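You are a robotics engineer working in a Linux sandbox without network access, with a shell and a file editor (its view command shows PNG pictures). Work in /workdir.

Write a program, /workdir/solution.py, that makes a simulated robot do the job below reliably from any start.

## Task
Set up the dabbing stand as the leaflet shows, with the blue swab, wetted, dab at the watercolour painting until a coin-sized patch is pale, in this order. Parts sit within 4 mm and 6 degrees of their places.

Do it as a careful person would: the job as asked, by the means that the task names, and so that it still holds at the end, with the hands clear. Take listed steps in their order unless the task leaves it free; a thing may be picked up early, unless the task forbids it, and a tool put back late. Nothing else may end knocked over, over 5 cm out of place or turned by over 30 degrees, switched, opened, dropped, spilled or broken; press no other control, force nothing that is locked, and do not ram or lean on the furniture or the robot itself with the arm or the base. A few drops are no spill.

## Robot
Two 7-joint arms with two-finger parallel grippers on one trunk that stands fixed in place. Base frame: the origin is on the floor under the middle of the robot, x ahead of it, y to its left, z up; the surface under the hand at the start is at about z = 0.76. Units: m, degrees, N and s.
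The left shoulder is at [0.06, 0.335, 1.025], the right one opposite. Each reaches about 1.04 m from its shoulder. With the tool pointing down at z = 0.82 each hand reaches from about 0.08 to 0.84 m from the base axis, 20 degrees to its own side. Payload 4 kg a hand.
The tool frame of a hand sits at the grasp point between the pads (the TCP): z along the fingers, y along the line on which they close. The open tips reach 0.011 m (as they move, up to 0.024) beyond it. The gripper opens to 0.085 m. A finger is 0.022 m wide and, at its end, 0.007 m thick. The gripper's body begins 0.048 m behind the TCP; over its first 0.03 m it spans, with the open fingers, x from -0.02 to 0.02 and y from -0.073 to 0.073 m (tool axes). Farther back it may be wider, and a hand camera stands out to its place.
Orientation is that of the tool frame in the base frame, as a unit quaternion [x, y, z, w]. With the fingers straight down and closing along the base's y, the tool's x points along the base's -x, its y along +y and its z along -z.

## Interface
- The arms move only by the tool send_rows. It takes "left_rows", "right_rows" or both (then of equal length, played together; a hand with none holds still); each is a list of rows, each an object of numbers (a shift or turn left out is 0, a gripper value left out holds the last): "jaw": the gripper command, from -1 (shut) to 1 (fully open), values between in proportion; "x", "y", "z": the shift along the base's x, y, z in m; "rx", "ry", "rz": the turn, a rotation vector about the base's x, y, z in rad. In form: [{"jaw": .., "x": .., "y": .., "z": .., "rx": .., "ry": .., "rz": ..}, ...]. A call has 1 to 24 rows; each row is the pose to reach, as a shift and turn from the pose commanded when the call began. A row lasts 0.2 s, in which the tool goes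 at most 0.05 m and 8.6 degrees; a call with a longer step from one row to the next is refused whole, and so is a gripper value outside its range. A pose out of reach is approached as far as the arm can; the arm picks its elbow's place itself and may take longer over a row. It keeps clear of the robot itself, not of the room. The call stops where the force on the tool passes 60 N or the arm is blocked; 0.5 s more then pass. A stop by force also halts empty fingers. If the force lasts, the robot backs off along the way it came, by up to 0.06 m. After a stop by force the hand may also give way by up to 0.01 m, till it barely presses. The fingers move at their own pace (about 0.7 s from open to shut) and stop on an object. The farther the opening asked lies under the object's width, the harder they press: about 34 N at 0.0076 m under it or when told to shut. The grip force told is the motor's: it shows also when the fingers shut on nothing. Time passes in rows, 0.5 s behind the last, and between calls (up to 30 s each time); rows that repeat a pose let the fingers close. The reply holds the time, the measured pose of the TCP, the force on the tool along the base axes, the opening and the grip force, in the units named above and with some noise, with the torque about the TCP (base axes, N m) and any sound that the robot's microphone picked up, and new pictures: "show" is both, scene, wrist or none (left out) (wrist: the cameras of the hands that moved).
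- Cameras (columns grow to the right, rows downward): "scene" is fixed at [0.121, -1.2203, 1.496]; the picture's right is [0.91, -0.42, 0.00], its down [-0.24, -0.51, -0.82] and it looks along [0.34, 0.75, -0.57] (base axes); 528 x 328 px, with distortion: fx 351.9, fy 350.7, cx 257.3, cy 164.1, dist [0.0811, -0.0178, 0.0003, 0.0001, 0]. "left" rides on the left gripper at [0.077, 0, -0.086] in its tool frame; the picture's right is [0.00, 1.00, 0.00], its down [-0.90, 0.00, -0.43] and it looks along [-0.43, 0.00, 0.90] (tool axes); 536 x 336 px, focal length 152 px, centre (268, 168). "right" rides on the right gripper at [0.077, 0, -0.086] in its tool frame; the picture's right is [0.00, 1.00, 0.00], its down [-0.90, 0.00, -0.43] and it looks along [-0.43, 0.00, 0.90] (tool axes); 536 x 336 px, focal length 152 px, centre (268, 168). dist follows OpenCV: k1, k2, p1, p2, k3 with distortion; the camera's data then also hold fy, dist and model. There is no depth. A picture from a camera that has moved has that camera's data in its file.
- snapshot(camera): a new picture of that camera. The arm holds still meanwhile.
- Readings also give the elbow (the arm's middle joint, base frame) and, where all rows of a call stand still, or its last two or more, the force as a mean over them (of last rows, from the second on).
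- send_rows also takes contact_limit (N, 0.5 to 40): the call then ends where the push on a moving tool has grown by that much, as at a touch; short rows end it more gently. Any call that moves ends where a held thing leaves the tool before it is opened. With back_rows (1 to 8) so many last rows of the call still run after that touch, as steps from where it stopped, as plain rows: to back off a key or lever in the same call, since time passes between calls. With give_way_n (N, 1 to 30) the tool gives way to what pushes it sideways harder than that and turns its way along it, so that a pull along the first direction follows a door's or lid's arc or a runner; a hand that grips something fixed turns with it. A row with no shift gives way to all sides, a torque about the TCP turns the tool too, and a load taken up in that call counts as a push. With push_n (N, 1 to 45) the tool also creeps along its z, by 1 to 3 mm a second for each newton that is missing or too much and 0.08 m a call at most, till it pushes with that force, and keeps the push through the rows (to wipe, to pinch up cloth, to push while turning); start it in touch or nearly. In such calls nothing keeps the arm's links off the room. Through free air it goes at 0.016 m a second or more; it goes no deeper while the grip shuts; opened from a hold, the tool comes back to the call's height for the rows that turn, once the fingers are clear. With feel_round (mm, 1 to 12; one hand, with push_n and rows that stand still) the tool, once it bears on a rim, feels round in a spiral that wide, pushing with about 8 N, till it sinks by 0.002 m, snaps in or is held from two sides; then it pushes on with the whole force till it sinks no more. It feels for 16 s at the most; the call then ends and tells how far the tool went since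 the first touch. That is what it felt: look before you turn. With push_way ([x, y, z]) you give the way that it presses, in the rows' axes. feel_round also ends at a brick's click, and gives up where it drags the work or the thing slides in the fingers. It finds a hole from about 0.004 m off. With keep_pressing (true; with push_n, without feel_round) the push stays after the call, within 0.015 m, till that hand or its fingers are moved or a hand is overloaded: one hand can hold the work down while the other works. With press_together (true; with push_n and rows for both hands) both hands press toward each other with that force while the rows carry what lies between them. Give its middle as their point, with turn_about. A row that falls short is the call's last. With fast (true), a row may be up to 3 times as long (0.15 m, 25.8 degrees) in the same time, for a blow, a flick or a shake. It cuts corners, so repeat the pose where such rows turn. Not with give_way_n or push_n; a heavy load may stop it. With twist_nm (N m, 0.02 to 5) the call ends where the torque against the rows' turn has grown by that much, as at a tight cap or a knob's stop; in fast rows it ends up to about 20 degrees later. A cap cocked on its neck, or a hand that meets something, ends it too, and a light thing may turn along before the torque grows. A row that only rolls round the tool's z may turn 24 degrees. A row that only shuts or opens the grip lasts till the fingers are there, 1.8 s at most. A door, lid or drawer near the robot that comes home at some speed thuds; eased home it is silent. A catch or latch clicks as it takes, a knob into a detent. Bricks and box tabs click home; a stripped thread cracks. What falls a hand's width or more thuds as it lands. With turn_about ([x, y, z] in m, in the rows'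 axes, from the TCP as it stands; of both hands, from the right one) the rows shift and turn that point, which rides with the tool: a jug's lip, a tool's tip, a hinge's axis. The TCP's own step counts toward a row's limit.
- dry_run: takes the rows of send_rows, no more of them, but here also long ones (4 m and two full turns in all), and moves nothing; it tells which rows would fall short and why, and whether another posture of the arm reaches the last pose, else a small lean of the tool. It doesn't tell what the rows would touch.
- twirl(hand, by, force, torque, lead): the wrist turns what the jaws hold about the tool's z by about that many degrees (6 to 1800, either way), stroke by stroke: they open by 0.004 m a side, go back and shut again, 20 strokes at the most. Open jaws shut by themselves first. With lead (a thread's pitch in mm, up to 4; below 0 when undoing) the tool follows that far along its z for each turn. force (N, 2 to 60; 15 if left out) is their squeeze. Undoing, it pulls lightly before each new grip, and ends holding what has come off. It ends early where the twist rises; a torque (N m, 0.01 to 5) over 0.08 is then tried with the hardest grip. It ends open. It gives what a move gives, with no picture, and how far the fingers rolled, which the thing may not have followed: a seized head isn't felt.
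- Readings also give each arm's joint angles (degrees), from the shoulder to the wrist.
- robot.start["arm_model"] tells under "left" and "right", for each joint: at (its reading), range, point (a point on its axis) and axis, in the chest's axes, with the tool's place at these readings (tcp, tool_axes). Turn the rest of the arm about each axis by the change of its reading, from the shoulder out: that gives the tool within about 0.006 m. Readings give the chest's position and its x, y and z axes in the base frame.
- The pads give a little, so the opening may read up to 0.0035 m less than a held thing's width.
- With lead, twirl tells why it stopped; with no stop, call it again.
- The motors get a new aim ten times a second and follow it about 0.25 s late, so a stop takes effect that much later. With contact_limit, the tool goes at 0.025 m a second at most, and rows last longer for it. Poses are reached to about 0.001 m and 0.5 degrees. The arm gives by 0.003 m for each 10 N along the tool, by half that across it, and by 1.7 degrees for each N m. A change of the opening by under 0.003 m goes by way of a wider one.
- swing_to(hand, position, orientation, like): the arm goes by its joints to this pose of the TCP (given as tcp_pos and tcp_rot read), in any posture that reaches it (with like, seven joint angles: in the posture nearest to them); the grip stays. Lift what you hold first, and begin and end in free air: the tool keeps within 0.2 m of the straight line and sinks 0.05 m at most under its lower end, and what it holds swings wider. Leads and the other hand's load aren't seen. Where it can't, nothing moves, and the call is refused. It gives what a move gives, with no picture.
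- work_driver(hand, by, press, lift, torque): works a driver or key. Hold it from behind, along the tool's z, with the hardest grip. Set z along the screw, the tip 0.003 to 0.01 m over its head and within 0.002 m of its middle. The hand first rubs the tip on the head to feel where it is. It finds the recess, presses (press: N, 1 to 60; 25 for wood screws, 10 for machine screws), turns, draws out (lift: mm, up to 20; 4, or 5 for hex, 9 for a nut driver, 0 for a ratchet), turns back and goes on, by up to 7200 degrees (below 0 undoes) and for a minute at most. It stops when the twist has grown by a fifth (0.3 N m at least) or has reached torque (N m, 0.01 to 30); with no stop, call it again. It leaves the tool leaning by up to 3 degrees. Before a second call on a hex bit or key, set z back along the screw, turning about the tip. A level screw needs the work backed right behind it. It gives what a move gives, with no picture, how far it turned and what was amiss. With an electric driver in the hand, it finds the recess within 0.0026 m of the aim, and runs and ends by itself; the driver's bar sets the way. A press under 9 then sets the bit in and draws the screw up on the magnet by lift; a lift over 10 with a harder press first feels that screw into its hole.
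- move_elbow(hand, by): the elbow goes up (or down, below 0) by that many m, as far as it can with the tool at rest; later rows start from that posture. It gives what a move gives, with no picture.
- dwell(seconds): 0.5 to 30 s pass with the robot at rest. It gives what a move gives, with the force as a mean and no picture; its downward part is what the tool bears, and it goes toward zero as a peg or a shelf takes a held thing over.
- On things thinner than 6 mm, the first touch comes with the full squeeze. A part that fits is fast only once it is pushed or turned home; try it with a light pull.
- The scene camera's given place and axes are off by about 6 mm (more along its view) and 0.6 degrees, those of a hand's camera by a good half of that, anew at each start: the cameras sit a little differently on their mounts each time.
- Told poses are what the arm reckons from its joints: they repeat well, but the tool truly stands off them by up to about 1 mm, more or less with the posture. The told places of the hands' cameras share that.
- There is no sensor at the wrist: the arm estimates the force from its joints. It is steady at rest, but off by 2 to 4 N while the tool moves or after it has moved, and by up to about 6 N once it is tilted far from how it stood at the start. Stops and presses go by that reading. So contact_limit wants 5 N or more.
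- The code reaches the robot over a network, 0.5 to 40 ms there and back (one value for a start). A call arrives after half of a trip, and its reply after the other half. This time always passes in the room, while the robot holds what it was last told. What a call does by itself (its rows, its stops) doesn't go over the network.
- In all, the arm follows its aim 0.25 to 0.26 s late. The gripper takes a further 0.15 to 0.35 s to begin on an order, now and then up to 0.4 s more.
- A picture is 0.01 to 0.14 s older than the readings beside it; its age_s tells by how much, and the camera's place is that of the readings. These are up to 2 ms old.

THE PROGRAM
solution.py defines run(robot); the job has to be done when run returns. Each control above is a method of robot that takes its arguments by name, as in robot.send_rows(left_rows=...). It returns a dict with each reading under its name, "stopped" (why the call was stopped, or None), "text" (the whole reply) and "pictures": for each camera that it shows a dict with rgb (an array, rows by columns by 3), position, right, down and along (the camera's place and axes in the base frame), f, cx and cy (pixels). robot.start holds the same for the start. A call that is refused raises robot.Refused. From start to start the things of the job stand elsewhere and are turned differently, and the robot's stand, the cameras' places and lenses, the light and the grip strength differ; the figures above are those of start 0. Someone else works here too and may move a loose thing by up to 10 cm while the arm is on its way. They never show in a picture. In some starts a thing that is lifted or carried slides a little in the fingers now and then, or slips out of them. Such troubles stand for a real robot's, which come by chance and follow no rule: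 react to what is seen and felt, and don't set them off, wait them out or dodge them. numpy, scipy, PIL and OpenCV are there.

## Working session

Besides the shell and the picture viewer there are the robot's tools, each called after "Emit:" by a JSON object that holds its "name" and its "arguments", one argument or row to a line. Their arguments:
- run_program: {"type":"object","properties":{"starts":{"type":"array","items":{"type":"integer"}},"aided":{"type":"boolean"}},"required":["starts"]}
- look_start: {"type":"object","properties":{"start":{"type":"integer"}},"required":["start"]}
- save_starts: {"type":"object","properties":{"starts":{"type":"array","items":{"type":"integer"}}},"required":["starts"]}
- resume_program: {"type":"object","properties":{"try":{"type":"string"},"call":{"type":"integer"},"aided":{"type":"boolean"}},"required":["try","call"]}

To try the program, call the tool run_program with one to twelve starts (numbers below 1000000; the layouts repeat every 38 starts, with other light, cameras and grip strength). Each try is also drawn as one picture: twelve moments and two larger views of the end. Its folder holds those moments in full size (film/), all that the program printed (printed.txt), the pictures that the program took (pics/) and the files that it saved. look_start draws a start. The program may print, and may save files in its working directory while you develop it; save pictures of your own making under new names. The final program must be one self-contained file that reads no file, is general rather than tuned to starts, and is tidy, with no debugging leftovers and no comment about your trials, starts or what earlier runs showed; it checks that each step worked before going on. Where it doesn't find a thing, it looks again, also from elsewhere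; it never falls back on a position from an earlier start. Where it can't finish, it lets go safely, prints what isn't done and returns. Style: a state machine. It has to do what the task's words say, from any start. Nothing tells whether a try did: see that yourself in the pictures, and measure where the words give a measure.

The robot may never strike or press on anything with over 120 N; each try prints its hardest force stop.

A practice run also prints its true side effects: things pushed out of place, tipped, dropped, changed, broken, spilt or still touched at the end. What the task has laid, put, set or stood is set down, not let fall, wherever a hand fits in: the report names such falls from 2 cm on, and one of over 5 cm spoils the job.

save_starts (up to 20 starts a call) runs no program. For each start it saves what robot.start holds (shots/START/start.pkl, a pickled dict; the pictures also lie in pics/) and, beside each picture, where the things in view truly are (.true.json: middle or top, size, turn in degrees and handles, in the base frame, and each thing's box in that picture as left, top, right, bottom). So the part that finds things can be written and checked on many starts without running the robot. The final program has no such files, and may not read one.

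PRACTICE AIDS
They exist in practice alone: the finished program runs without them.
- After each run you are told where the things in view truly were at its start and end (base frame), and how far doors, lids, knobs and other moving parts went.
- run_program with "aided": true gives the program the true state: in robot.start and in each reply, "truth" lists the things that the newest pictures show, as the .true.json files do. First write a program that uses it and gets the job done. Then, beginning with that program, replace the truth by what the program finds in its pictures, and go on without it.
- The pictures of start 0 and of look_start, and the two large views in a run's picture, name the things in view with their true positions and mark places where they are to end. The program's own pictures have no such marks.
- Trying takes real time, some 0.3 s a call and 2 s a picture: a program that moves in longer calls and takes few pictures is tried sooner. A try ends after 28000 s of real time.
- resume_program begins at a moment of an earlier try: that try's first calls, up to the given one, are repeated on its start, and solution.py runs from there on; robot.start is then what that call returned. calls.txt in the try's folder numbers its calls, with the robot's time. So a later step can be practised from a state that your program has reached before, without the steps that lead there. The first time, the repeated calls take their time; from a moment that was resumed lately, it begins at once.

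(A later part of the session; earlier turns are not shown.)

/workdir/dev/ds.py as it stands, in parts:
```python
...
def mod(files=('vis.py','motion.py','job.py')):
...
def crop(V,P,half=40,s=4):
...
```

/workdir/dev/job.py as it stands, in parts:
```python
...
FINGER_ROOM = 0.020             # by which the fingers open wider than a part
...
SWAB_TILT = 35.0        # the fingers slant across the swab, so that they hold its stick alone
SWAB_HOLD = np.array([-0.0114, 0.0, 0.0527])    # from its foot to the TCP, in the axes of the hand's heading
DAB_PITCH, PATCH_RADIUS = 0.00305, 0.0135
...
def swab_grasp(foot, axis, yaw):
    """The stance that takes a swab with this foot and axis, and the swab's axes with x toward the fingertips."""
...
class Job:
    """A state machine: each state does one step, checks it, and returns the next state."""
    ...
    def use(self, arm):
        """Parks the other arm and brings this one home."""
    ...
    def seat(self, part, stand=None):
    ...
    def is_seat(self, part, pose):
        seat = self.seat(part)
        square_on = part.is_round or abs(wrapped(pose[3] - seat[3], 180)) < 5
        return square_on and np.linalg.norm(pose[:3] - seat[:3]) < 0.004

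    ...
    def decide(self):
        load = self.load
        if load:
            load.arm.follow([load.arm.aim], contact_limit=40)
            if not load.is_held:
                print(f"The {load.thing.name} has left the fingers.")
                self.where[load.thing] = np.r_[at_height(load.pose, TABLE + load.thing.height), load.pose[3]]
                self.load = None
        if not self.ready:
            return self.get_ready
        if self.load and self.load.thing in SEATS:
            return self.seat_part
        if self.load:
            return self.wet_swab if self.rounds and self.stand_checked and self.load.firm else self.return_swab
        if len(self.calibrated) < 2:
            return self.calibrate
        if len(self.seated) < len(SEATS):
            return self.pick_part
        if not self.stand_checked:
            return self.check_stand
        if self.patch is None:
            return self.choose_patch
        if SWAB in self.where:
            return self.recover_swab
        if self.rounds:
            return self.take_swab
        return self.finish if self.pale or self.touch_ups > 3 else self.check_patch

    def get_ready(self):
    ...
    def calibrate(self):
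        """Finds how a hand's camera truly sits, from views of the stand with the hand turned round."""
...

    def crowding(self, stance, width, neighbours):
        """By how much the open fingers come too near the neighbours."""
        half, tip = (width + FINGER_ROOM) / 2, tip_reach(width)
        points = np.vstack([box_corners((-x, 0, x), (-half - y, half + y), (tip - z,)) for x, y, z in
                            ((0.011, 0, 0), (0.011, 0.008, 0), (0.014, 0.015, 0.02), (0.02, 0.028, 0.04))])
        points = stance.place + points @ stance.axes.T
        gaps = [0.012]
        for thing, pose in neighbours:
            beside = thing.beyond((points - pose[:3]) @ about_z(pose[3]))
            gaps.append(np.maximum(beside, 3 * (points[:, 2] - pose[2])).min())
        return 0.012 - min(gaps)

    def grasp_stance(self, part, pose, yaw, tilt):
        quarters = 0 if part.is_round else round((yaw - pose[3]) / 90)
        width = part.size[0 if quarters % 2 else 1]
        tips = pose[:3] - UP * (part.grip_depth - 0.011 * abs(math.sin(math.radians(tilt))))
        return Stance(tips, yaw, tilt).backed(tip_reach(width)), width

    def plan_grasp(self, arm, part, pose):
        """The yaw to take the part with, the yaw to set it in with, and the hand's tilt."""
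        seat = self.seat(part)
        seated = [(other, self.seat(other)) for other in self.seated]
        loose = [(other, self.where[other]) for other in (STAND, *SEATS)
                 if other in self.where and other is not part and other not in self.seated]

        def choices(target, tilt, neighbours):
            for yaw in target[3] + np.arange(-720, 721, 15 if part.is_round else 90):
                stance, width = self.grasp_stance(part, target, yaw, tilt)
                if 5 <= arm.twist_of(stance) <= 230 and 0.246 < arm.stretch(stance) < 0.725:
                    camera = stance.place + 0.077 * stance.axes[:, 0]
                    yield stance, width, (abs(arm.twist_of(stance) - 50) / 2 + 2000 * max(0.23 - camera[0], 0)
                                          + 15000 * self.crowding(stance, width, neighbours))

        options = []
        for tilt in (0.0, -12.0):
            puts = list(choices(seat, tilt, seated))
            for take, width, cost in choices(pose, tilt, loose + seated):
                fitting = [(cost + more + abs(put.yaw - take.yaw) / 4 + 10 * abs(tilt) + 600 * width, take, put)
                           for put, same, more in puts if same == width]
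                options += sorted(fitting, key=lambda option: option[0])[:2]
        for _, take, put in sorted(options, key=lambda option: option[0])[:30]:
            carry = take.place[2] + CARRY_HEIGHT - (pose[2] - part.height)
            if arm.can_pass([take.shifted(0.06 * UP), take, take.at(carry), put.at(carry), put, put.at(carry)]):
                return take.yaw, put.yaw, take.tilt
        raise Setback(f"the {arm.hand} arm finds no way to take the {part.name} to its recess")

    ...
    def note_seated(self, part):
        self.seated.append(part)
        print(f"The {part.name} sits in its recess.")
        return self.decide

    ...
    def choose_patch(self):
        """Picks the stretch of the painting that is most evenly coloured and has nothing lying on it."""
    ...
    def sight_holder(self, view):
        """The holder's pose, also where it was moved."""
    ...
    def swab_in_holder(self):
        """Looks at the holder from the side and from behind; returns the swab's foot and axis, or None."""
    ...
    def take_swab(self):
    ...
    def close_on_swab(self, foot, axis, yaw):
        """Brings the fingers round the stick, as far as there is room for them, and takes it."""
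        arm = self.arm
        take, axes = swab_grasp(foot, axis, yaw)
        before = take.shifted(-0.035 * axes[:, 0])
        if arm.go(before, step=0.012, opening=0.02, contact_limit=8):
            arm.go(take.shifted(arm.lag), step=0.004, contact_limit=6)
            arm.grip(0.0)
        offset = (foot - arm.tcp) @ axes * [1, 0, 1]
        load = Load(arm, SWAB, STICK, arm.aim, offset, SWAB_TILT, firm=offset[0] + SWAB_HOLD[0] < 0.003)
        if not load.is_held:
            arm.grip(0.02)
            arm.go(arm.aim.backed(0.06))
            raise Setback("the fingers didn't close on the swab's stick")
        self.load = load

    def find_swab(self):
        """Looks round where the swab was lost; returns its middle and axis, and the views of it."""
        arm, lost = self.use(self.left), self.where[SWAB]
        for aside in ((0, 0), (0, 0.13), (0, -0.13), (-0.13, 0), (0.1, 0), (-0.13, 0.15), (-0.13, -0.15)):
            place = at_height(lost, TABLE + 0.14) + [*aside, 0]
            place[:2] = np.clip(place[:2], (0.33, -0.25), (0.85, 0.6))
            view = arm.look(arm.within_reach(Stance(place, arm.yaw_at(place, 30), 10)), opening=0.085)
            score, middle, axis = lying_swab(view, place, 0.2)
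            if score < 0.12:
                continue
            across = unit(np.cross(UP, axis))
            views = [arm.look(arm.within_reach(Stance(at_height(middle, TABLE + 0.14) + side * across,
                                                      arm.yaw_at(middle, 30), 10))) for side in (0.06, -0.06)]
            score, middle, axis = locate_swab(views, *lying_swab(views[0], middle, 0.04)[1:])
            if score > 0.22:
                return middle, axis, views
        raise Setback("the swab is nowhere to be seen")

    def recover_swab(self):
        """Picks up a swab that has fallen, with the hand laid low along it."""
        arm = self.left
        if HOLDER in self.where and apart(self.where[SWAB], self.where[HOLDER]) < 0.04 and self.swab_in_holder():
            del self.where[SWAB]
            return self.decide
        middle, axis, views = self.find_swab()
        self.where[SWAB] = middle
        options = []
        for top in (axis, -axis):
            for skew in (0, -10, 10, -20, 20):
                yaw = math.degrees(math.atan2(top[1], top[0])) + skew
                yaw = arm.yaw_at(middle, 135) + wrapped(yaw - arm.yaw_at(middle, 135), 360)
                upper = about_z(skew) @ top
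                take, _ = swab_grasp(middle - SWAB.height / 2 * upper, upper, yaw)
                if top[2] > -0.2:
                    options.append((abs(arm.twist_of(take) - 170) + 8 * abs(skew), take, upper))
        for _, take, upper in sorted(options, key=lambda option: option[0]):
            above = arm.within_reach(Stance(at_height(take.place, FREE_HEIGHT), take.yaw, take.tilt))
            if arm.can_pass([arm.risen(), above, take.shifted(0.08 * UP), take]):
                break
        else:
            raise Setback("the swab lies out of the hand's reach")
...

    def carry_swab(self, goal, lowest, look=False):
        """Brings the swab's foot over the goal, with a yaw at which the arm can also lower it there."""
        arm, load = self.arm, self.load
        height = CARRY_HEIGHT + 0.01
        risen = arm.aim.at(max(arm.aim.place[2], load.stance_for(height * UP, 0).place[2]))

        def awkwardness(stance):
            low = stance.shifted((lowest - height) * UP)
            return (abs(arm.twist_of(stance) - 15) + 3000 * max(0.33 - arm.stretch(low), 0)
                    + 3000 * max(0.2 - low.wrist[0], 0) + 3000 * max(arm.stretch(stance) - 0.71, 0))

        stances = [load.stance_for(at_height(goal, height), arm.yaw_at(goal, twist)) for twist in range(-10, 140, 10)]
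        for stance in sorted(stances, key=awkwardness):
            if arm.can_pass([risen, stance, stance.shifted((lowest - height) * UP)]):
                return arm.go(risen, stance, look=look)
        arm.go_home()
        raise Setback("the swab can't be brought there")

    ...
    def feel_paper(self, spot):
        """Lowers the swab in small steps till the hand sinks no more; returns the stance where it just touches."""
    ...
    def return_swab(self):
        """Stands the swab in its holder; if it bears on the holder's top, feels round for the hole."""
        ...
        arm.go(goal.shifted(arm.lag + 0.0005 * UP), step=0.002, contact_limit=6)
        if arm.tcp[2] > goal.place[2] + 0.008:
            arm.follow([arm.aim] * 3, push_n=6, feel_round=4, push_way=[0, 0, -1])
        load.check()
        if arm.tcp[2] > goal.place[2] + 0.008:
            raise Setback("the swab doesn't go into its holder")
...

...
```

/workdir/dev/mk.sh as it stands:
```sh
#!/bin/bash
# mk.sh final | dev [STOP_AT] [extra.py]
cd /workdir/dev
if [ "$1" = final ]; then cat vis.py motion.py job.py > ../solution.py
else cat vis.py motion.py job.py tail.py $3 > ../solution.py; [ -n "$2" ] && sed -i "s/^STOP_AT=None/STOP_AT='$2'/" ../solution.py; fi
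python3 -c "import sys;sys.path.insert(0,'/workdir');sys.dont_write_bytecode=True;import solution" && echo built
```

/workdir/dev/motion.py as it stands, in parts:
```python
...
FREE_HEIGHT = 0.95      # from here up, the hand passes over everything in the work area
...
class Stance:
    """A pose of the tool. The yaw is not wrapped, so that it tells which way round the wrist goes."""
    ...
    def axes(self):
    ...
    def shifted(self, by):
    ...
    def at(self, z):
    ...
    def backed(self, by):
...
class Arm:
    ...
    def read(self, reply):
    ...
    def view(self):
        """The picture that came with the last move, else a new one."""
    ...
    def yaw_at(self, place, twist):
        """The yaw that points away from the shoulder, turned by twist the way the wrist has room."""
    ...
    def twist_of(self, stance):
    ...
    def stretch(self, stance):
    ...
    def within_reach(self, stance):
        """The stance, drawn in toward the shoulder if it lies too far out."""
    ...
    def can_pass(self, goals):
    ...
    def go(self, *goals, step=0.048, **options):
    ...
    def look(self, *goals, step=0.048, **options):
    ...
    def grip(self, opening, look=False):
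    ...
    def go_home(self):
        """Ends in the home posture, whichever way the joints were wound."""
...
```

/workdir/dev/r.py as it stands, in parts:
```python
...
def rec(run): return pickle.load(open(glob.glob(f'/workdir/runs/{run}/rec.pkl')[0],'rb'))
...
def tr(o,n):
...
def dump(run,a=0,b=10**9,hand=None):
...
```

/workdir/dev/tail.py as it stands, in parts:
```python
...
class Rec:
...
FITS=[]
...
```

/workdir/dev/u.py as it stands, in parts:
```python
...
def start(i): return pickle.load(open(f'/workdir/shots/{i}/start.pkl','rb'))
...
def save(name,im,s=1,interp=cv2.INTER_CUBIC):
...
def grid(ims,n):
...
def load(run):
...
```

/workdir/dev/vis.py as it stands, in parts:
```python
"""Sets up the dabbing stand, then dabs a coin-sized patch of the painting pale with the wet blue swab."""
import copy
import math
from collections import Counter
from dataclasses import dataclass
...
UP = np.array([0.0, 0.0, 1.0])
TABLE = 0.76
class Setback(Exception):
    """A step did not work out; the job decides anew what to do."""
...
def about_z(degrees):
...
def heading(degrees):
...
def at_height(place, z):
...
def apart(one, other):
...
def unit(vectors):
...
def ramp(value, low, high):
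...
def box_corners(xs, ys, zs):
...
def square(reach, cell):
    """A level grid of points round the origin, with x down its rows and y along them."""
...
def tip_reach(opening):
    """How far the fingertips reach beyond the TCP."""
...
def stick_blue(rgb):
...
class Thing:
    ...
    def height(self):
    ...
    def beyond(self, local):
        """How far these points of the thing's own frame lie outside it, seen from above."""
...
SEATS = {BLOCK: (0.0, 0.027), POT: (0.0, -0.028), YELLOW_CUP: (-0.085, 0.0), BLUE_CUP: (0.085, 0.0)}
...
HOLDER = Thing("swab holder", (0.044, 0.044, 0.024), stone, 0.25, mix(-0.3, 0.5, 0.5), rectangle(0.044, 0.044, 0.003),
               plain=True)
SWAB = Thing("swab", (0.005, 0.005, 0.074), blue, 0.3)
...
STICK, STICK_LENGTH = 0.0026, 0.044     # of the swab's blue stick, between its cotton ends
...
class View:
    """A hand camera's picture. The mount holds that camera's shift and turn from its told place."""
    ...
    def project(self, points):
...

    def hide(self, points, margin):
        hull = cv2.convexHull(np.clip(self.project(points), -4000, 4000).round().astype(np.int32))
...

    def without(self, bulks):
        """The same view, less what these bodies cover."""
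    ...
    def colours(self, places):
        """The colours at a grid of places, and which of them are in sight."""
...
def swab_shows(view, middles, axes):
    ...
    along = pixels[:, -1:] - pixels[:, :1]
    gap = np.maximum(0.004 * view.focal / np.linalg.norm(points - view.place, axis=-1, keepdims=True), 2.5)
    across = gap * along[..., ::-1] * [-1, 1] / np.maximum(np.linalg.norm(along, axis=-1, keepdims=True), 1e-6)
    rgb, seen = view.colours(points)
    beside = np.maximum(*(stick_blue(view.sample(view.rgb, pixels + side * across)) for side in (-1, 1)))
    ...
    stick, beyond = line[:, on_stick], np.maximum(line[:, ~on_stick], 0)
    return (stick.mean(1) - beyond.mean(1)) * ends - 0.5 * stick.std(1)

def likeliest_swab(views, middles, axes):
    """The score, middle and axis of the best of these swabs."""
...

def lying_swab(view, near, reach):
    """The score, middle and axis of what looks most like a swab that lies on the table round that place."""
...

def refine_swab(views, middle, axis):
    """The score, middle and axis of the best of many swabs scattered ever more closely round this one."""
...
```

```bash
cd /workdir/dev; python3 - <<'E'
def sub(a,b,new):
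    global s
    i=s.index(a); j=s.index(b,i); s=s[:i]+new+s[j:]
def rep(a,b):
    global s
    assert s.count(a)==1,(a,s.count(a)); s=s.replace(a,b)
s=open('vis.py').read()
sub("def lying_swab","def refine_swab",'''def sight_swab(view, near, reach):
    """The score, middle and axis of what looks most like a swab that lies, leans or stands round that place."""
    places = at_height(near, TABLE) + square(reach, 0.0015)
    rgb, seen = view.colours(places)
    thin = cv2.morphologyEx(stick_blue(rgb), cv2.MORPH_TOPHAT, np.ones((7, 7))) * seen * (rgb[..., 2] > rgb[..., 0])
    places = places.reshape(-1, 3)[np.argsort(-thin.ravel())[:1200]]
    found = []
    for pitch, yaws in ((0, range(0, 180, 5)), (30, range(0, 360, 8)), (60, range(0, 360, 15)), (90, (0,))):
        rise = math.sin(math.radians(pitch))
        middles = view.behind(places, TABLE + 0.003 + rise * SWAB.height / 2)
        found += [likeliest_swab([view], middles, math.sqrt(1 - rise ** 2) * heading(yaw) + rise * UP) for yaw in yaws]
    return max(found, key=lambda each: each[0])


def locate_swab(views, middle, axis):
    """The score, middle and axis in space of the swab that seems to lie so in the first view."""
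    heights = TABLE + np.arange(0, 0.09, 0.001)[:, None]
    one, other = (views[0].behind(middle + side * STICK_LENGTH / 2 * axis, heights) for side in (-1, 1))
    return refine_swab(views, *likeliest_swab(views, (one[:, None] + other) / 2, other - one[:, None])[1:])


''')
rep('''    def hide(self, points, margin):''','''    def behind(self, points, z):
        """Where the lines of sight to these points pass that height."""
        rays = points - self.place
        return self.place + rays * (z - self.place[2]) / rays[..., 2:]

    def hide(self, points, margin):''')
open('vis.py','w').write(s)

s=open('job.py').read()
sub("    def crowding(","    def grasp_stance",'''    def crowding(self, stance, opening, apart_from=None):
        """By how much the hand comes too near the stand and the parts."""
        half, tip = opening / 2, tip_reach(opening)
        sections = ((0.011, half, 0), (0.011, half + 0.008, 0), (0.014, half + 0.015, 0.02), (0.02, half + 0.028, 0.04),
                    (0.04, 0.04, 0.1), (0.04, 0.04, 0.14))
        points = np.vstack([box_corners((-x, 0, x), (-y, y), (tip - z,)) for x, y, z in sections]
                           + [box_corners((0.06, 0.095), (-0.02, 0.02), (-0.075,))])
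        points = stance.place + points @ stance.axes.T
        gaps = [0.012]
        for thing, pose in self.where.items():
            if thing not in (apart_from, SWAB):
                beside = thing.beyond((points - pose[:3]) @ about_z(pose[3]))
                gaps.append(np.maximum(beside, 3 * (points[:, 2] - pose[2])).min())
        return 0.012 - min(gaps)

''')
sub("        seat = self.seat(part)\n        seated = [(other","        options = []\n        for tilt",'''        def choices(target, tilt):
            for yaw in target[3] + np.arange(-720, 721, 15 if part.is_round else 90):
                stance, width = self.grasp_stance(part, target, yaw, tilt)
                if 5 <= arm.twist_of(stance) <= 230 and 0.246 < arm.stretch(stance) < 0.725:
                    camera = stance.place + 0.077 * stance.axes[:, 0]
                    yield stance, width, (abs(arm.twist_of(stance) - 50) / 2 + 2000 * max(0.23 - camera[0], 0)
                                          + 15000 * self.crowding(stance, width + FINGER_ROOM, part))

''')
rep("puts = list(choices(seat, tilt, seated))","puts = list(choices(self.seat(part), tilt))")
rep("in choices(pose, tilt, loose + seated):","in choices(pose, tilt):")
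rep('''        self.seated.append(part)
''','''        self.seated.append(part)
        self.where[part] = self.seat(part)
''')
rep('''        before = take.shifted(-0.035 * axes[:, 0])
        if arm.go(before, step=0.012, opening=0.02, contact_limit=8):
            arm.go(take.shifted(arm.lag), step=0.004, contact_limit=6)
''','''        if arm.go(take.shifted(0.03 * UP), step=0.012, opening=SWAB_ROOM, contact_limit=8):
            arm.go(take.shifted(arm.lag), step=0.004, contact_limit=6)
''')
rep('''            arm.grip(0.02)
            arm.go(arm.aim.backed(0.06))''','''            arm.grip(SWAB_ROOM)
            arm.go(arm.aim.shifted(0.06 * UP))''')
rep("SWAB_HOLD = np","SWAB_ROOM = 0.02        # how wide they open round it\nSWAB_HOLD = np")
sub("    def find_swab(","    def carry_swab(",'''    def find_swab(self):
        """Looks round where the swab was lost; returns its middle and axis, and two views of it."""
        lost = self.where[SWAB]
        arm = self.use(min((self.left, self.right), key=lambda each: apart(lost, each.shoulder)))

        def look_at(place, twist):
            stance = Stance(np.clip(at_height(place, TABLE + 0.14), (0.33, -0.3, 0), (0.85, 0.6, 1)),
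                            arm.yaw_at(place, twist), 10)
            return arm.look(arm.within_reach(stance), opening=0.085)

        for reach, bearing in [(0, 0)] + [(0.12, 72 * k + 25 * self.setbacks.total()) for k in range(5)]:
            place = lost[:3] + reach * heading(bearing)
            score, middle, axis = sight_swab(look_at(place, 30), place, 0.22)
            if score > 0.12:
                views = [look_at(middle, twist) for twist in (5, 85)]
                seen = [sight_swab(view, view.behind(middle, TABLE), 0.05) for view in views]
                score, middle, axis = max((locate_swab(views[::way_round], *each[1:])
                                           for way_round, each in zip((1, -1), seen)), key=lambda each: each[0])
                if score > 0.22:
                    return middle, axis, views
        raise Setback("the swab is nowhere to be seen")

    def plan_swab_grasp(self, middle, axis):
        """Brings out an arm that can take the swab; returns its way there and the swab's axis as it will hold it."""
        for arm in (self.left, self.right):
            options = []
            for top, twist in itertools.product((axis, -axis), range(0, 261, 5)):
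                yaw = arm.yaw_at(middle, twist)
                skew = top @ heading(yaw + 90)
                upper = unit(top - skew * heading(yaw + 90))
                take, _ = swab_grasp(middle - SWAB.height / 2 * upper, upper, yaw)
                if abs(skew) < 0.4 and -62 < take.tilt < 40 and 0.26 < arm.stretch(take) < 0.72:
                    options.append((abs(skew) + abs(arm.stretch(take) - 0.55) + abs(twist - 100) / 1000
                                    + 50 * self.crowding(take.shifted(0.009 * UP), SWAB_ROOM), take, upper))
            if options:
                self.use(arm)
            for _, take, upper in sorted(options, key=lambda option: option[0])[:20]:
                path = [arm.within_reach(Stance(at_height(take.place, FREE_HEIGHT), take.yaw, tilt))
                        for tilt in (0, take.tilt)] + [take.shifted(0.075 * UP)]
                if arm.can_pass([*path, take]):
                    return path, upper
        raise Setback("the swab lies where no hand can take it")

    def recover_swab(self):
        """Picks up a swab that has fallen, with the fingers at the same slant to it as ever."""
        if HOLDER in self.where and apart(self.where[SWAB], self.where[HOLDER]) < 0.04 and self.swab_in_holder():
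            del self.where[SWAB]
            return self.decide
        middle, axis, views = self.find_swab()
        self.where[SWAB] = middle
        path, upper = self.plan_swab_grasp(middle, axis)
        arm = self.arm
        score, middle, _ = refine_swab([*views, arm.look(*path, opening=0.06)], middle, axis)
        self.close_on_swab(middle - SWAB.height / 2 * upper, upper, arm.aim.yaw)
        del self.where[SWAB]
        arm.go(arm.aim.at(path[-1].place[2]), step=0.015)
        arm.go(*path[1::-1])
        arm.go_home()
        return self.decide

    def stand_swab(self):
        """Stands the swab on the patch, for the left hand to take it with a full grip."""
        arm = self.arm
        self.carry_swab(self.patch, self.paper - 0.004)
        self.feel_paper(self.patch)
        arm.grip(SWAB_ROOM)
        self.load, self.where[SWAB] = None, self.patch
        arm.go(arm.aim.backed(0.06), step=0.02)
        return self.decide

''')
rep('''        if self.load:
            return self.wet_swab if self.rounds and self.stand_checked and self.load.firm else self.return_swab
''','''        if self.load and not (self.load.firm and self.load.arm is self.left):
            return self.stand_swab
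        if self.load:
            return self.wet_swab if self.rounds and self.stand_checked else self.return_swab
''')
rep('''        if arm.tcp[2] > goal.place[2] + 0.008:
            raise Setback("the swab doesn't go''','''        if arm.tcp[2] > goal.place[2] + 0.008:
            arm.go(arm.aim.shifted(0.03 * UP))
            self.where[HOLDER] = self.sight_holder(arm.look(arm.aim.shifted(0.03 * UP)))
            raise Setback("the swab doesn't go''')
open('job.py','w').write(s)
s=open('vis.py').read()
rep("import copy\n","import copy\nimport itertools\n")
open('vis.py','w').write(s)
E
cat > t23.py <<'E'
from ds import *
import time
S=mod()
for run in ['020_start13','020_start7','020_start12','020_start6','020_start16']:
    R=rec(run); L=[x for x in R['log'] if 'find_swab' in x[0]][:6]; out=[]
    for tag,o,c in L:
        sw=tr(o,'swab'); V=S.View(o,'left',R['mount']['left']); t0=time.time()
        sc,m,a=S.sight_swab(V,np.array(o['left_tcp_pos']),0.22)
        e=np.linalg.norm(V.project(np.array([m]))-V.project(np.array([sw['centre']]))) if sw else -1
        out.append(f'{sc:.2f}/{e:.0f}px')
    print(run,' '.join(out),f'{time.time()-t0:.1f}s')
E
python3 t23.py
```

```text
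020_start13 0.31/1px 0.49/1px 0.34/76px 0.45/2px 0.26/2px 0.30/6px 0.6s
020_start7 0.43/3px 0.29/8px 0.28/67px 0.37/5px 0.35/4px 0.43/4px 0.6s
020_start12 0.49/1px 0.45/1px 0.57/1px 0.49/1px 0.45/9px 0.59/1px 0.6s
020_start6 0.32/3px 0.42/5px 0.21/182px 0.39/1px 0.46/0px 0.41/3px 0.6s
020_start16 0.14/198px 0.21/207px 0.10/232px 0.09/248px 0.10/213px 0.15/152px 0.6s
```

```bash
cd /workdir/dev; cat > t24.py <<'E'
from ds import *
S=mod(); ims=[]
for run in ['020_start13','020_start7','020_start12','020_start6','020_start16']:
    R=rec(run); L=[x for x in R['log'] if 'find_swab' in x[0]][:3]
    for tag,o,c in L:
        sw=tr(o,'swab'); V=S.View(o,'left',R['mount']['left'])
        T=np.array(sw['centre']) if sw else None
        if run!='020_start16':
            sc,m,a=S.sight_swab(V,V.behind(T,0.76),0.012); px=np.linalg.norm(np.diff(V.project(np.array([m-.022*a,m+.022*a])),axis=0))
            ims.append(lab(crop(V,m,30,2),f'T{sc:.2f} {px:.0f}'))
            V=V.without([T+S.box_corners((-.015,.015),(-.015,.015),(-.035,.035)),T+S.box_corners((-.03,.03),(-.03,.03),(0,))])
        sc,m,a=S.sight_swab(V,np.array(o['left_tcp_pos']),0.22); px=np.linalg.norm(np.diff(V.project(np.array([m-.022*a,m+.022*a])),axis=0))
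        ims.append(lab(crop(V,m,30,2),f'F{sc:.2f} {px:.0f}'))
save('a',grid(ims,12))
E
python3 t24.py
```

```text
(no output)
```

View /workdir/v/a.png

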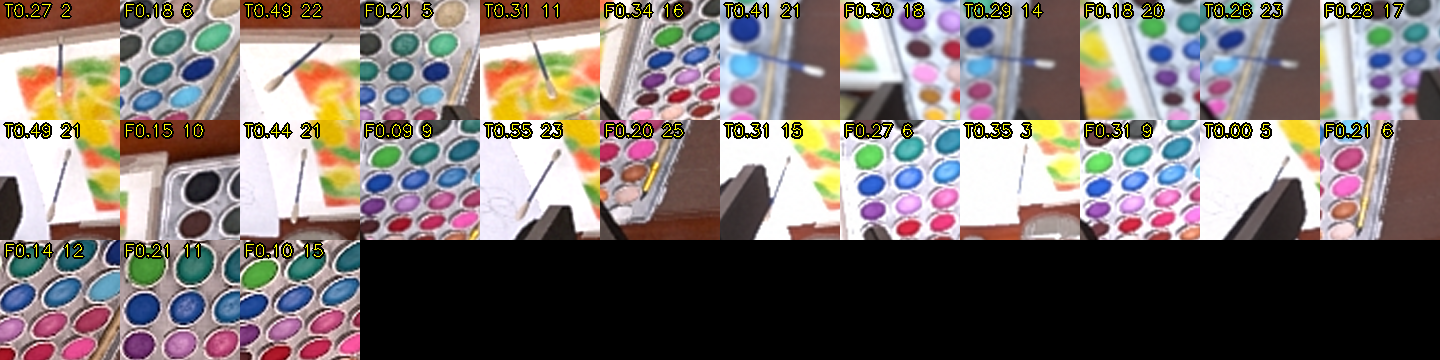

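```bash
cd /workdir/dev; python3 - <<'E'
def sub(a,b,new):
    global s
    i=s.index(a); j=s.index(b,i); s=s[:i]+new+s[j:]
def rep(a,b):
    global s
    assert s.count(a)==1,(a,s.count(a)); s=s.replace(a,b)
s=open('vis.py').read()
rep('''    gap = np.maximum(0.004 * view.focal / np.linalg.norm(points - view.place, axis=-1, keepdims=True), 2.5)
    across = gap * along[..., ::-1] * [-1, 1] / np.maximum(np.linalg.norm(along, axis=-1, keepdims=True), 1e-6)
''','''    length = np.maximum(np.linalg.norm(along, axis=-1, keepdims=True), 1e-6)
    gap = np.maximum(0.004 * view.focal / np.linalg.norm(points - view.place, axis=-1, keepdims=True), 2.5)
    across = gap * along[..., ::-1] * [-1, 1] / length
''')
rep("    return (stick.mean(1) - beyond.mean(1)) * ends - 0.5 * stick.std(1)","    return ((stick.mean(1) - beyond.mean(1)) * ends - 0.5 * stick.std(1)) * ramp(length.ravel(), 8, 26)")
open('vis.py','w').write(s)
s=open('job.py').read()
sub("        def look_at(place, twist):","    def plan_swab_grasp",'''        def look_at(place, twist):
            stance = Stance(np.clip(at_height(place, TABLE + 0.12), (0.33, -0.3, 0), (0.8, 0.6, 1)),
                            arm.yaw_at(place, twist), 25)
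            return arm.look(arm.within_reach(stance), opening=0.085)

        dismissed = []
        for reach, bearing in [(0, 0)] * 2 + [(0.12, 72 * k + 25 * self.setbacks.total()) for k in range(5)]:
            place = lost[:3] + reach * heading(bearing)
            score, middle, axis = sight_swab(look_at(place, 30 + 40 * len(dismissed) % 80).without(dismissed), place, 0.2)
            if score > 0.12:
                rough = arm.view().behind(middle, TABLE + 0.02)
                views = [look_at(rough, twist) for twist in (5, 85)]
                score, *swab = max((locate_swab(pair, *sight_swab(pair[0], rough, 0.07)[1:])
                                    for pair in (views, views[::-1])), key=lambda each: each[0])
                if score > 0.22:
                    return *swab, views
                dismissed.append(middle + box_corners(*[(-0.015, 0.015)] * 3))
        raise Setback("the swab is nowhere to be seen")

''')
rep("30 + 40 * len(dismissed) % 80","60 if bearing == 1 else 20")
rep("[(0, 0)] * 2 + [(0.12, 72 * k + 25 * self.setbacks.total()) for k in range(5)]:","[(0, 0)] + [(0.1, 60 * k + 25 * self.setbacks.total()) for k in range(6)]:")
rep("60 if bearing == 1 else 20","30")
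open('job.py','w').write(s)
E
cat > x3.py <<'E'

def run(robot):
    global REC
    REC=r=Rec(robot); j=Job(r)
    def T(n):
        for _,o,_ in r.log[::-1]:
            for t in o.get('truth') or []:
                if t['name']==n: return t
    def sw(tag):
        j.arm.look(contact_limit=40); t=T('blue swab'); print(tag,len(r.calls),j.arm.hand[0],t['centre'],t['tilt'],'w',j.arm.opening,j.load and j.load.offset.round(4))
    rng=np.random.default_rng(int(abs(robot.start['left_tcp_pos'][0])*1e4))
    def settle():
        for n in range(9):
            j.seated=list(SEATS); j.stand_checked=True; st=j.decide(); j.seated=[]
            if st.__name__=='wet_swab': return True
            try: st(); sw('  '+st.__name__)
            except (Setback,robot.Refused) as e: print('  !',st.__name__,len(r.calls),e); j.setbacks['x']+=1
            if j.setbacks['x']>=3: return False
    try:
        j.get_ready(); j.calibrate(); j.calibrate(); j.choose_patch(); j.take_swab()
        H=np.array(T('stone swab holder')['centre']); P=np.array(T('watercolour painting')['centre'])
        spots=[H+[-0.09,-0.02,0],P+[0,0.04,0],(H+P)/2+[-0.04,0,0],P+[-0.11,0.05,0]]
        for k in rng.permutation(4)[:2]:
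            a=j.left; j.carry_swab(spots[k],0.8); a.go(a.within_reach(Stance(a.aim.place,a.aim.yaw+rng.uniform(0,60),rng.uniform(15,25))))
            a.grip(0.03); j.decide(); sw(f'dropped {k}'); j.setbacks.clear()
            if not settle(): break
    finally: pickle.dump({'log':r.log,'calls':r.calls,'fits':FITS,'mount':{a.hand:a.mount for a in(j.left,j.right)},'patch':j.patch},open('rec.pkl','wb'))
E
./mk.sh dev "" x3.py; python3 t19.py 2>&1 | head -3
```

```text
built
Traceback (most recent call last):
  File "/workdir/dev/t19.py", line 17, in <module>
    sc,m,a=S.lying_swab(V,np.array(sw['centre'])+[0.05,0.03,0],0.2)
```

Emit:
{"name": "run_program", "arguments": {
  "starts": [13,7,12,4],
  "aided": true
}}

```text
start 13: the program ran to its end; ended at 274 s after 144 calls; force stops 0; side effects: none; picture: runs/021_start13/film.png
truly, at the start (base frame, m): stone dabbing stand middle [0.487, -0.102, 0.772], turned -90.0 degrees; pink blotting block middle [0.373, -0.2, 0.774], turned -115.0 degrees; yellow rinse cup middle [0.359, -0.087, 0.782], turned -21.0 degrees; blue water cup middle [0.478, 0.142, 0.788], turned -36.0 degrees; black swab pot middle [0.373, 0.058, 0.78], turned 45.0 degrees; watercolour painting middle [0.729, -0.172, 0.761], its own corners [[0.627, -0.024, 0.76], [0.627, -0.32, 0.76], [0.83, -0.32, 0.76], [0.83, -0.024, 0.76]], 100% lying open; bottom strip of masking tape middle [0.627, -0.106, 0.76], its own corners [[0.615, -0.016, 0.76], [0.615, -0.196, 0.76], [0.639, -0.195, 0.761], [0.638, -0.016, 0.76]], 100% lying open; blue cup board middle [0.471, 0.141, 0.765], turned -80.0 degrees; yellow cup board middle [0.43, -0.319, 0.765], turned -91.0 degrees; folded paper towel middle [0.643, -0.288, 0.763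], its own corners [[0.567, -0.341, 0.761], [0.638, -0.384, 0.761], [0.636, -0.382, 0.761], [0.566, -0.34, 0.761]], 35% lying open; pencil sketch of a flower middle [0.705, -0.316, 0.76], its own corners [[0.578, -0.186, 0.76], [0.545, -0.398, 0.76], [0.83, -0.447, 0.76], [0.869, -0.229, 0.76]], 100% lying open
truly, at the end (base frame, m): stone dabbing stand middle [0.487, -0.102, 0.772], turned -90.0 degrees; pink blotting block middle [0.373, -0.2, 0.774], turned -115.0 degrees; yellow rinse cup middle [0.359, -0.087, 0.782], turned -21.0 degrees; blue water cup middle [0.478, 0.142, 0.788], turned -36.0 degrees; black swab pot middle [0.373, 0.058, 0.78], turned 45.0 degrees; blue swab middle [0.795, -0.098, 0.765], turned 12.0 degrees; watercolour painting middle [0.729, -0.172, 0.761], its own corners [[0.627, -0.024, 0.76], [0.627, -0.32, 0.76], [0.83, -0.32, 0.76], [0.83, -0.024, 0.76]], 100% lying open; right strip of masking tape middle [0.728, -0.176, 0.761], its own corners [[0.628, -0.166, 0.76], [0.628, -0.189, 0.761], [0.828, -0.187, 0.761], [0.829, -0.164, 0.76]], 100% lying open; used cotton swab middle [0.699, -0.061, 0.765], turned -62.0 degrees; top strip of masking tape middle [0.83, -0.098, 0.76], its own corners [[0.818, -0.013, 0.76], [0.819, -0.18, 0.761], [0.841, -0.188, 0.76], [0.843, -0.012, 0.76]], 100% lying open; dimpled rinse jar middle [0.885, -0.091, 0.81], turned -78.0 degrees; left strip of masking tape middle [0.744, -0.026, 0.761], its own corners [[0.616, -0.014, 0.76], [0.616, -0.039, 0.76], [0.867, -0.036, 0.76], [0.876, -0.013, 0.76]], 100% lying open; faceted jar of clean water middle [0.892, -0.187, 0.81], turned -78.0 degrees; bottom strip of masking tape middle [0.627, -0.106, 0.76], its own corners [[0.615, -0.016, 0.76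], [0.615, -0.196, 0.76], [0.639, -0.195, 0.761], [0.638, -0.016, 0.76]], 100% lying open; watercolour paint box middle [0.753, 0.059, 0.767], turned -89.0 degrees; mister's pump head middle [0.896, -0.304, 0.872], slid to -0.0 (shut 0.0, open 0.005)
truly, parts that move: paint box lid turns from 0 (shut) to 180 (open) degrees: 180 at the start, 180 to 180 on the way, 180 at the end; mister's pump head slides from 0 (shut) to 5 (open) mm: -0 at the start, -0 to -0 on the way, -0 at the end
The swab has left the fingers.
dropped 0 55 l [0.695, 0.349, 0.762] 90 w 0.03 None
  recover_swab 84 l [0.407, 0.22, 1.075] 145 w 0.0027 [ 0.0202 -0.     -0.0524]
  stand_swab 106 l [0.795, -0.098, 0.765] 90 w 0.02 None
  ! recover_swab 114 the swab lies where no hand can take it
  ! recover_swab 128 the swab lies where no hand can take it
  ! recover_swab 145 the fingers didn't close on the swab's stick

start 7: the program ran to its end; ended at 478 s after 229 calls; force stops 0; side effects: none; picture: runs/021_start7/film.png
truly, at the start (base frame, m): stone dabbing stand middle [0.48, -0.223, 0.772], turned -92.0 degrees; pink blotting block middle [0.346, -0.441, 0.78], turned 39.0 degrees; yellow rinse cup middle [0.352, -0.296, 0.782], turned 32.0 degrees; blue water cup middle [0.448, -0.003, 0.788], turned -35.0 degrees; black swab pot middle [0.349, -0.197, 0.78], turned 51.0 degrees; watercolour painting middle [0.729, -0.272, 0.761], its own corners [[0.627, -0.124, 0.76], [0.627, -0.42, 0.76], [0.83, -0.42, 0.76], [0.83, -0.124, 0.76]], 100% lying open; blue cup board middle [0.437, -0.026, 0.765], turned -89.0 degrees; yellow cup board middle [0.401, -0.441, 0.765], turned -103.0 degrees; folded paper towel middle [0.643, -0.388, 0.763], its own corners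 [[0.567, -0.441, 0.761], [0.638, -0.484, 0.761], [0.636, -0.482, 0.761], [0.566, -0.44, 0.761]], 35% lying open; pencil sketch of a flower middle [0.705, -0.416, 0.76], its own corners [[0.578, -0.286, 0.76], [0.545, -0.498, 0.76], [0.83, -0.547, 0.76], [0.869, -0.329, 0.76]], 100% lying open
truly, at the end (base frame, m): stone dabbing stand middle [0.48, -0.223, 0.772], turned -92.0 degrees; pink blotting block middle [0.346, -0.441, 0.78], turned 39.0 degrees; yellow rinse cup middle [0.352, -0.296, 0.782], turned 32.0 degrees; blue water cup middle [0.448, -0.003, 0.788], turned -35.0 degrees; black swab pot middle [0.349, -0.197, 0.78], turned 51.0 degrees; blue swab middle [0.751, -0.178, 0.797], turned -112.0 degrees; watercolour painting middle [0.729, -0.272, 0.761], its own corners [[0.627, -0.124, 0.76], [0.627, -0.42, 0.76], [0.83, -0.42, 0.76], [0.83, -0.124, 0.76]], 100% lying open; left strip of masking tape middle [0.744, -0.126, 0.761], its own corners [[0.616, -0.114, 0.76], [0.616, -0.139, 0.76], [0.867, -0.136, 0.76], [0.876, -0.113, 0.76]], 100% lying open; used cotton swab middle [0.699, -0.161, 0.765], turned -63.0 degrees; watercolour paint box middle [0.753, -0.041, 0.767], turned -89.0 degrees; top strip of masking tape middle [0.83, -0.198, 0.76], its own corners [[0.818, -0.113, 0.76], [0.819, -0.28, 0.761], [0.841, -0.288, 0.76], [0.843, -0.112, 0.76]], 100% lying open; bottom strip of masking tape middle [0.627, -0.206, 0.76], its own corners [[0.615, -0.116, 0.76], [0.615, -0.296, 0.76], [0.639, -0.295, 0.761], [0.638, -0.116, 0.76]], 100% lying open; right strip of masking tape middle [0.728, -0.276, 0.761], its own corners [[0.628, -0.266, 0.76], [0.628, -0.289, 0.761], [0.828, -0.287, 0.761], [0.829, -0.264, 0.76]], 100% lying open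; dimpled rinse jar middle [0.885, -0.191, 0.81], turned -78.0 degrees; round brush no. 6 middle [0.761, 0.02, 0.77], turned -1.0 degrees; faceted jar of clean water middle [0.892, -0.287, 0.81], turned -78.0 degrees
truly, parts that move: paint box lid turns from 0 (shut) to 180 (open) degrees: 180 at the start, 180 to 180 on the way, 180 at the end; mister's pump head slides from 0 (shut) to 5 (open) mm: -0 at the start, -0 to -0 on the way, -0 at the end
The swab has left the fingers.
dropped 0 55 l [0.702, 0.22, 0.762] 90 w 0.03 None
  recover_swab 78 l [0.408, 0.22, 1.076] 143 w 0.0027 [ 0.0191 -0.     -0.0529]
  stand_swab 95 l [0.787, -0.21, 0.765] 88 w 0.02 None
  recover_swab 119 l [0.407, 0.22, 1.075] 40 w 0.0027 [ 0.0187 -0.     -0.054 ]
  stand_swab 134 l [0.765, -0.182, 0.8] 8 w 0.02 None
  recover_swab 156 r [0.401, -0.22, 1.081] 36 w 0.0027 [ 0.0117  0.     -0.0527]
  stand_swab 172 r [0.725, -0.152, 0.765] 92 w 0.02 None
  recover_swab 195 l [0.407, 0.22, 1.074] 37 w 0.0027 [ 0.019   0.     -0.0528]
  stand_swab 206 l [0.751, -0.178, 0.797] 0 w 0.02 None
  ! recover_swab 230 the swab is nowhere to be seen

start 12: the program ran to its end; ended at 442 s after 210 calls; force stops 0; side effects: none; picture: runs/021_start12/film.png
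truly, at the start (base frame, m): stone dabbing stand middle [0.431, -0.046, 0.772], turned -16.0 degrees; pink blotting block middle [0.309, -0.23, 0.774], turned 153.0 degrees; yellow rinse cup middle [0.42, -0.426, 0.782], turned 141.0 degrees; blue water cup middle [0.483, 0.16, 0.788], turned -18.0 degrees; black swab pot middle [0.455, -0.206, 0.78], turned 84.0 degrees; watercolour painting middle [0.729, -0.172, 0.761], its own corners [[0.627, -0.023, 0.76], [0.627, -0.32, 0.76], [0.83, -0.32, 0.76], [0.83, -0.023, 0.76]], 100% lying open; blue cup board middle [0.468, 0.165, 0.765], turned -70.0 degrees; yellow cup board middle [0.427, -0.311, 0.765], turned -90.0 degrees; folded paper towel middle [0.643, -0.288, 0.763], its own corners [[0.567, -0.341, 0.761], [0.638, -0.383, 0.761], [0.636, -0.382, 0.761], [0.566, -0.34, 0.761]], 35% lying open; pencil sketch of a flower middle [0.706, -0.316, 0.76], its own corners [[0.578, -0.186, 0.76], [0.545, -0.398, 0.76], [0.83, -0.447, 0.76], [0.869, -0.229, 0.76]], 100% lying open; paint box lid middle [0.75, 0.211, 0.763], turned to 180.0 degrees (shut 0.0, open 180.0)
truly, at the end (base frame, m): stone dabbing stand middle [0.431, -0.046, 0.772], turned -16.0 degrees; pink blotting block middle [0.309, -0.23, 0.774], turned 153.0 degrees; yellow rinse cup middle [0.42, -0.426, 0.782], turned 141.0 degrees; black swab pot middle [0.455, -0.206, 0.78], turned 84.0 degrees; blue swab middle [0.786, -0.066, 0.795], turned -135.0 degrees; watercolour painting middle [0.729, -0.172, 0.761], its own corners [[0.627, -0.023, 0.76], [0.627, -0.32, 0.76], [0.83, -0.32, 0.76], [0.83, -0.023, 0.76]], 100% lying open; used cotton swab middle [0.699, -0.061, 0.765], turned -62.0 degrees; right strip of masking tape middle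 [0.728, -0.176, 0.761], its own corners [[0.628, -0.166, 0.76], [0.628, -0.189, 0.761], [0.828, -0.186, 0.761], [0.829, -0.164, 0.76]], 100% lying open; left strip of masking tape middle [0.744, -0.026, 0.761], its own corners [[0.616, -0.014, 0.76], [0.616, -0.039, 0.76], [0.867, -0.036, 0.76], [0.876, -0.013, 0.76]], 100% lying open; bottom strip of masking tape middle [0.627, -0.106, 0.76], its own corners [[0.615, -0.015, 0.76], [0.615, -0.196, 0.76], [0.639, -0.195, 0.761], [0.638, -0.015, 0.76]], 100% lying open; top strip of masking tape middle [0.83, -0.098, 0.76], its own corners [[0.818, -0.013, 0.76], [0.819, -0.18, 0.761], [0.841, -0.188, 0.76], [0.843, -0.012, 0.76]], 100% lying open; dimpled rinse jar middle [0.886, -0.092, 0.81], turned -79.0 degrees; watercolour paint box middle [0.753, 0.059, 0.767], turned -89.0 degrees; faceted jar of clean water middle [0.892, -0.186, 0.81], turned -78.0 degrees; folded paper towel middle [0.643, -0.288, 0.763], its own corners [[0.567, -0.341, 0.761], [0.638, -0.383, 0.761], [0.636, -0.382, 0.761], [0.566, -0.34, 0.761]], 35% lying open; pencil sketch of a flower middle [0.706, -0.316, 0.76], its own corners [[0.578, -0.186, 0.76], [0.545, -0.398, 0.76], [0.83, -0.447, 0.76], [0.869, -0.229, 0.76]], 100% lying open
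truly, parts that move: paint box lid turns from 0 (shut) to 180 (open) degrees: 180 at the start, 180 to 180 on the way, 180 at the end; mister's pump head slides from 0 (shut) to 5 (open) mm: -0 at the start, -0 to -0 on the way, -0 at the end
The swab has left the fingers.
dropped 0 55 l [0.691, 0.35, 0.762] 90 w 0.03 None
  recover_swab 89 r [0.408, -0.22, 1.076] 144 w 0.0026 [ 0.0193  0.     -0.053 ]
  stand_swab 107 r [0.824, -0.059, 0.764] 88 w 0.0201 None
  recover_swab 134 l [0.41, 0.22, 1.075] 11 w 0.0023 [ 0.0227  0.     -0.0541]
  stand_swab 158 l [0.786, -0.066, 0.795] 25 w 0.0201 None
  ! recover_swab 179 the swab lies where no hand can take it
  ! recover_swab 192 the swab lies where no hand can take it
  ! recover_swab 211 the swab lies where no hand can take it

start 4: the program ran to its end; ended at 323 s after 170 calls; force stops 0; side effects: none; picture: runs/021_start4/film.png
truly, at the start (base frame, m): stone dabbing stand middle [0.405, -0.059, 0.772], turned -106.0 degrees; pink blotting block middle [0.411, -0.375, 0.774], turned -72.0 degrees; yellow rinse cup middle [0.443, -0.261, 0.788], turned 131.0 degrees; blue water cup middle [0.472, 0.17, 0.788], turned 52.0 degrees; black swab pot middle [0.398, 0.127, 0.786], turned -145.0 degrees; watercolour painting middle [0.729, -0.122, 0.761], its own corners [[0.627, 0.026, 0.76], [0.627, -0.27, 0.76], [0.83, -0.27, 0.76], [0.83, 0.026, 0.76]], 100% lying open; blue cup board middle [0.457, 0.167, 0.765], turned -84.0 degrees; stone swab holder middle [0.733, 0.383, 0.772], turned -77.0 degrees; paint box lid middle [0.75, 0.261, 0.763], turned to 180.0 degrees (shut 0.0, open 180.0); painting rag middle [0.647, 0.558, 0.761], its own corners [[0.529, 0.676, 0.761], [0.536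, 0.439, 0.761], [0.757, 0.444, 0.761], [0.75, 0.681, 0.761]], 100% lying open; yellow cup board middle [0.43, -0.27, 0.765], turned -90.0 degrees; round brush no. 6 middle [0.761, 0.17, 0.77], turned -1.0 degrees; bottom strip of masking tape middle [0.627, -0.056, 0.76], its own corners [[0.615, 0.034, 0.76], [0.615, -0.146, 0.76], [0.639, -0.145, 0.761], [0.638, 0.034, 0.76]], 100% lying open; watercolour paint box middle [0.753, 0.109, 0.767], turned -89.0 degrees; folded paper towel middle [0.643, -0.238, 0.763], its own corners [[0.567, -0.291, 0.761], [0.638, -0.334, 0.761], [0.636, -0.332, 0.761], [0.566, -0.29, 0.761]], 35% lying open; used cotton swab middle [0.699, -0.011, 0.765], turned -62.0 degrees
truly, at the end (base frame, m): stone dabbing stand middle [0.405, -0.059, 0.772], turned -106.0 degrees; pink blotting block middle [0.411, -0.375, 0.774], turned -72.0 degrees; yellow rinse cup middle [0.443, -0.261, 0.788], turned 131.0 degrees; blue swab middle [0.811, -0.025, 0.781], turned -107.0 degrees; watercolour painting middle [0.729, -0.122, 0.761], its own corners [[0.627, 0.026, 0.76], [0.627, -0.27, 0.76], [0.83, -0.27, 0.76], [0.83, 0.026, 0.76]], 100% lying open; right strip of masking tape middle [0.728, -0.126, 0.761], its own corners [[0.628, -0.116, 0.76], [0.628, -0.139, 0.761], [0.828, -0.137, 0.761], [0.829, -0.114, 0.76]], 100% lying open; used cotton swab middle [0.699, -0.011, 0.765], turned -62.0 degrees; bottom strip of masking tape middle [0.627, -0.056, 0.76], its own corners [[0.615, 0.034, 0.76], [0.615, -0.146, 0.76], [0.639, -0.145, 0.761], [0.638, 0.034, 0.76]], 100% lying open; left strip of masking tape middle [0.744, 0.024, 0.761], its own corners [[0.616, 0.036, 0.76], [0.616, 0.011, 0.76], [0.867, 0.014, 0.76], [0.876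, 0.037, 0.76]], 100% lying open; top strip of masking tape middle [0.83, -0.048, 0.76], its own corners [[0.818, 0.037, 0.76], [0.819, -0.13, 0.761], [0.841, -0.138, 0.76], [0.843, 0.038, 0.76]], 100% lying open; dimpled rinse jar middle [0.885, -0.041, 0.81], turned -78.0 degrees; faceted jar of clean water middle [0.892, -0.137, 0.81], turned -78.0 degrees; folded paper towel middle [0.643, -0.238, 0.763], its own corners [[0.567, -0.291, 0.761], [0.638, -0.334, 0.761], [0.636, -0.332, 0.761], [0.566, -0.29, 0.761]], 35% lying open; pencil sketch of a flower middle [0.705, -0.266, 0.76], its own corners [[0.578, -0.136, 0.76], [0.545, -0.348, 0.76], [0.83, -0.397, 0.76], [0.869, -0.179, 0.76]], 100% lying open; watercolour paint box middle [0.753, 0.109, 0.767], turned -89.0 degrees; mister's pump head middle [0.896, -0.254, 0.872], slid to -0.0 (shut 0.0, open 0.005)
truly, parts that move: paint box lid turns from 0 (shut) to 180 (open) degrees: 180 at the start, 180 to 180 on the way, 180 at the end; mister's pump head slides from 0 (shut) to 5 (open) mm: -0 at the start, -0 to -0 on the way, -0 at the end
The swab has left the fingers.
dropped 0 55 l [0.666, 0.379, 0.762] 90 w 0.03 None
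  recover_swab 88 r [0.407, -0.22, 1.076] 143 w 0.0028 [ 0.0184 -0.     -0.0524]
  stand_swab 105 r [0.801, 0.041, 0.776] 109 w 0.02 None
  recover_swab 128 l [0.406, 0.22, 1.075] 126 w 0.0028 [ 0.0162 -0.     -0.0554]
  stand_swab 149 l [0.811, -0.025, 0.781] 120 w 0.02 None
  ! recover_swab 157 the swab lies where no hand can take it
  ! recover_swab 164 the swab lies where no hand can take it
  ! recover_swab 171 the swab lies where no hand can take it
```

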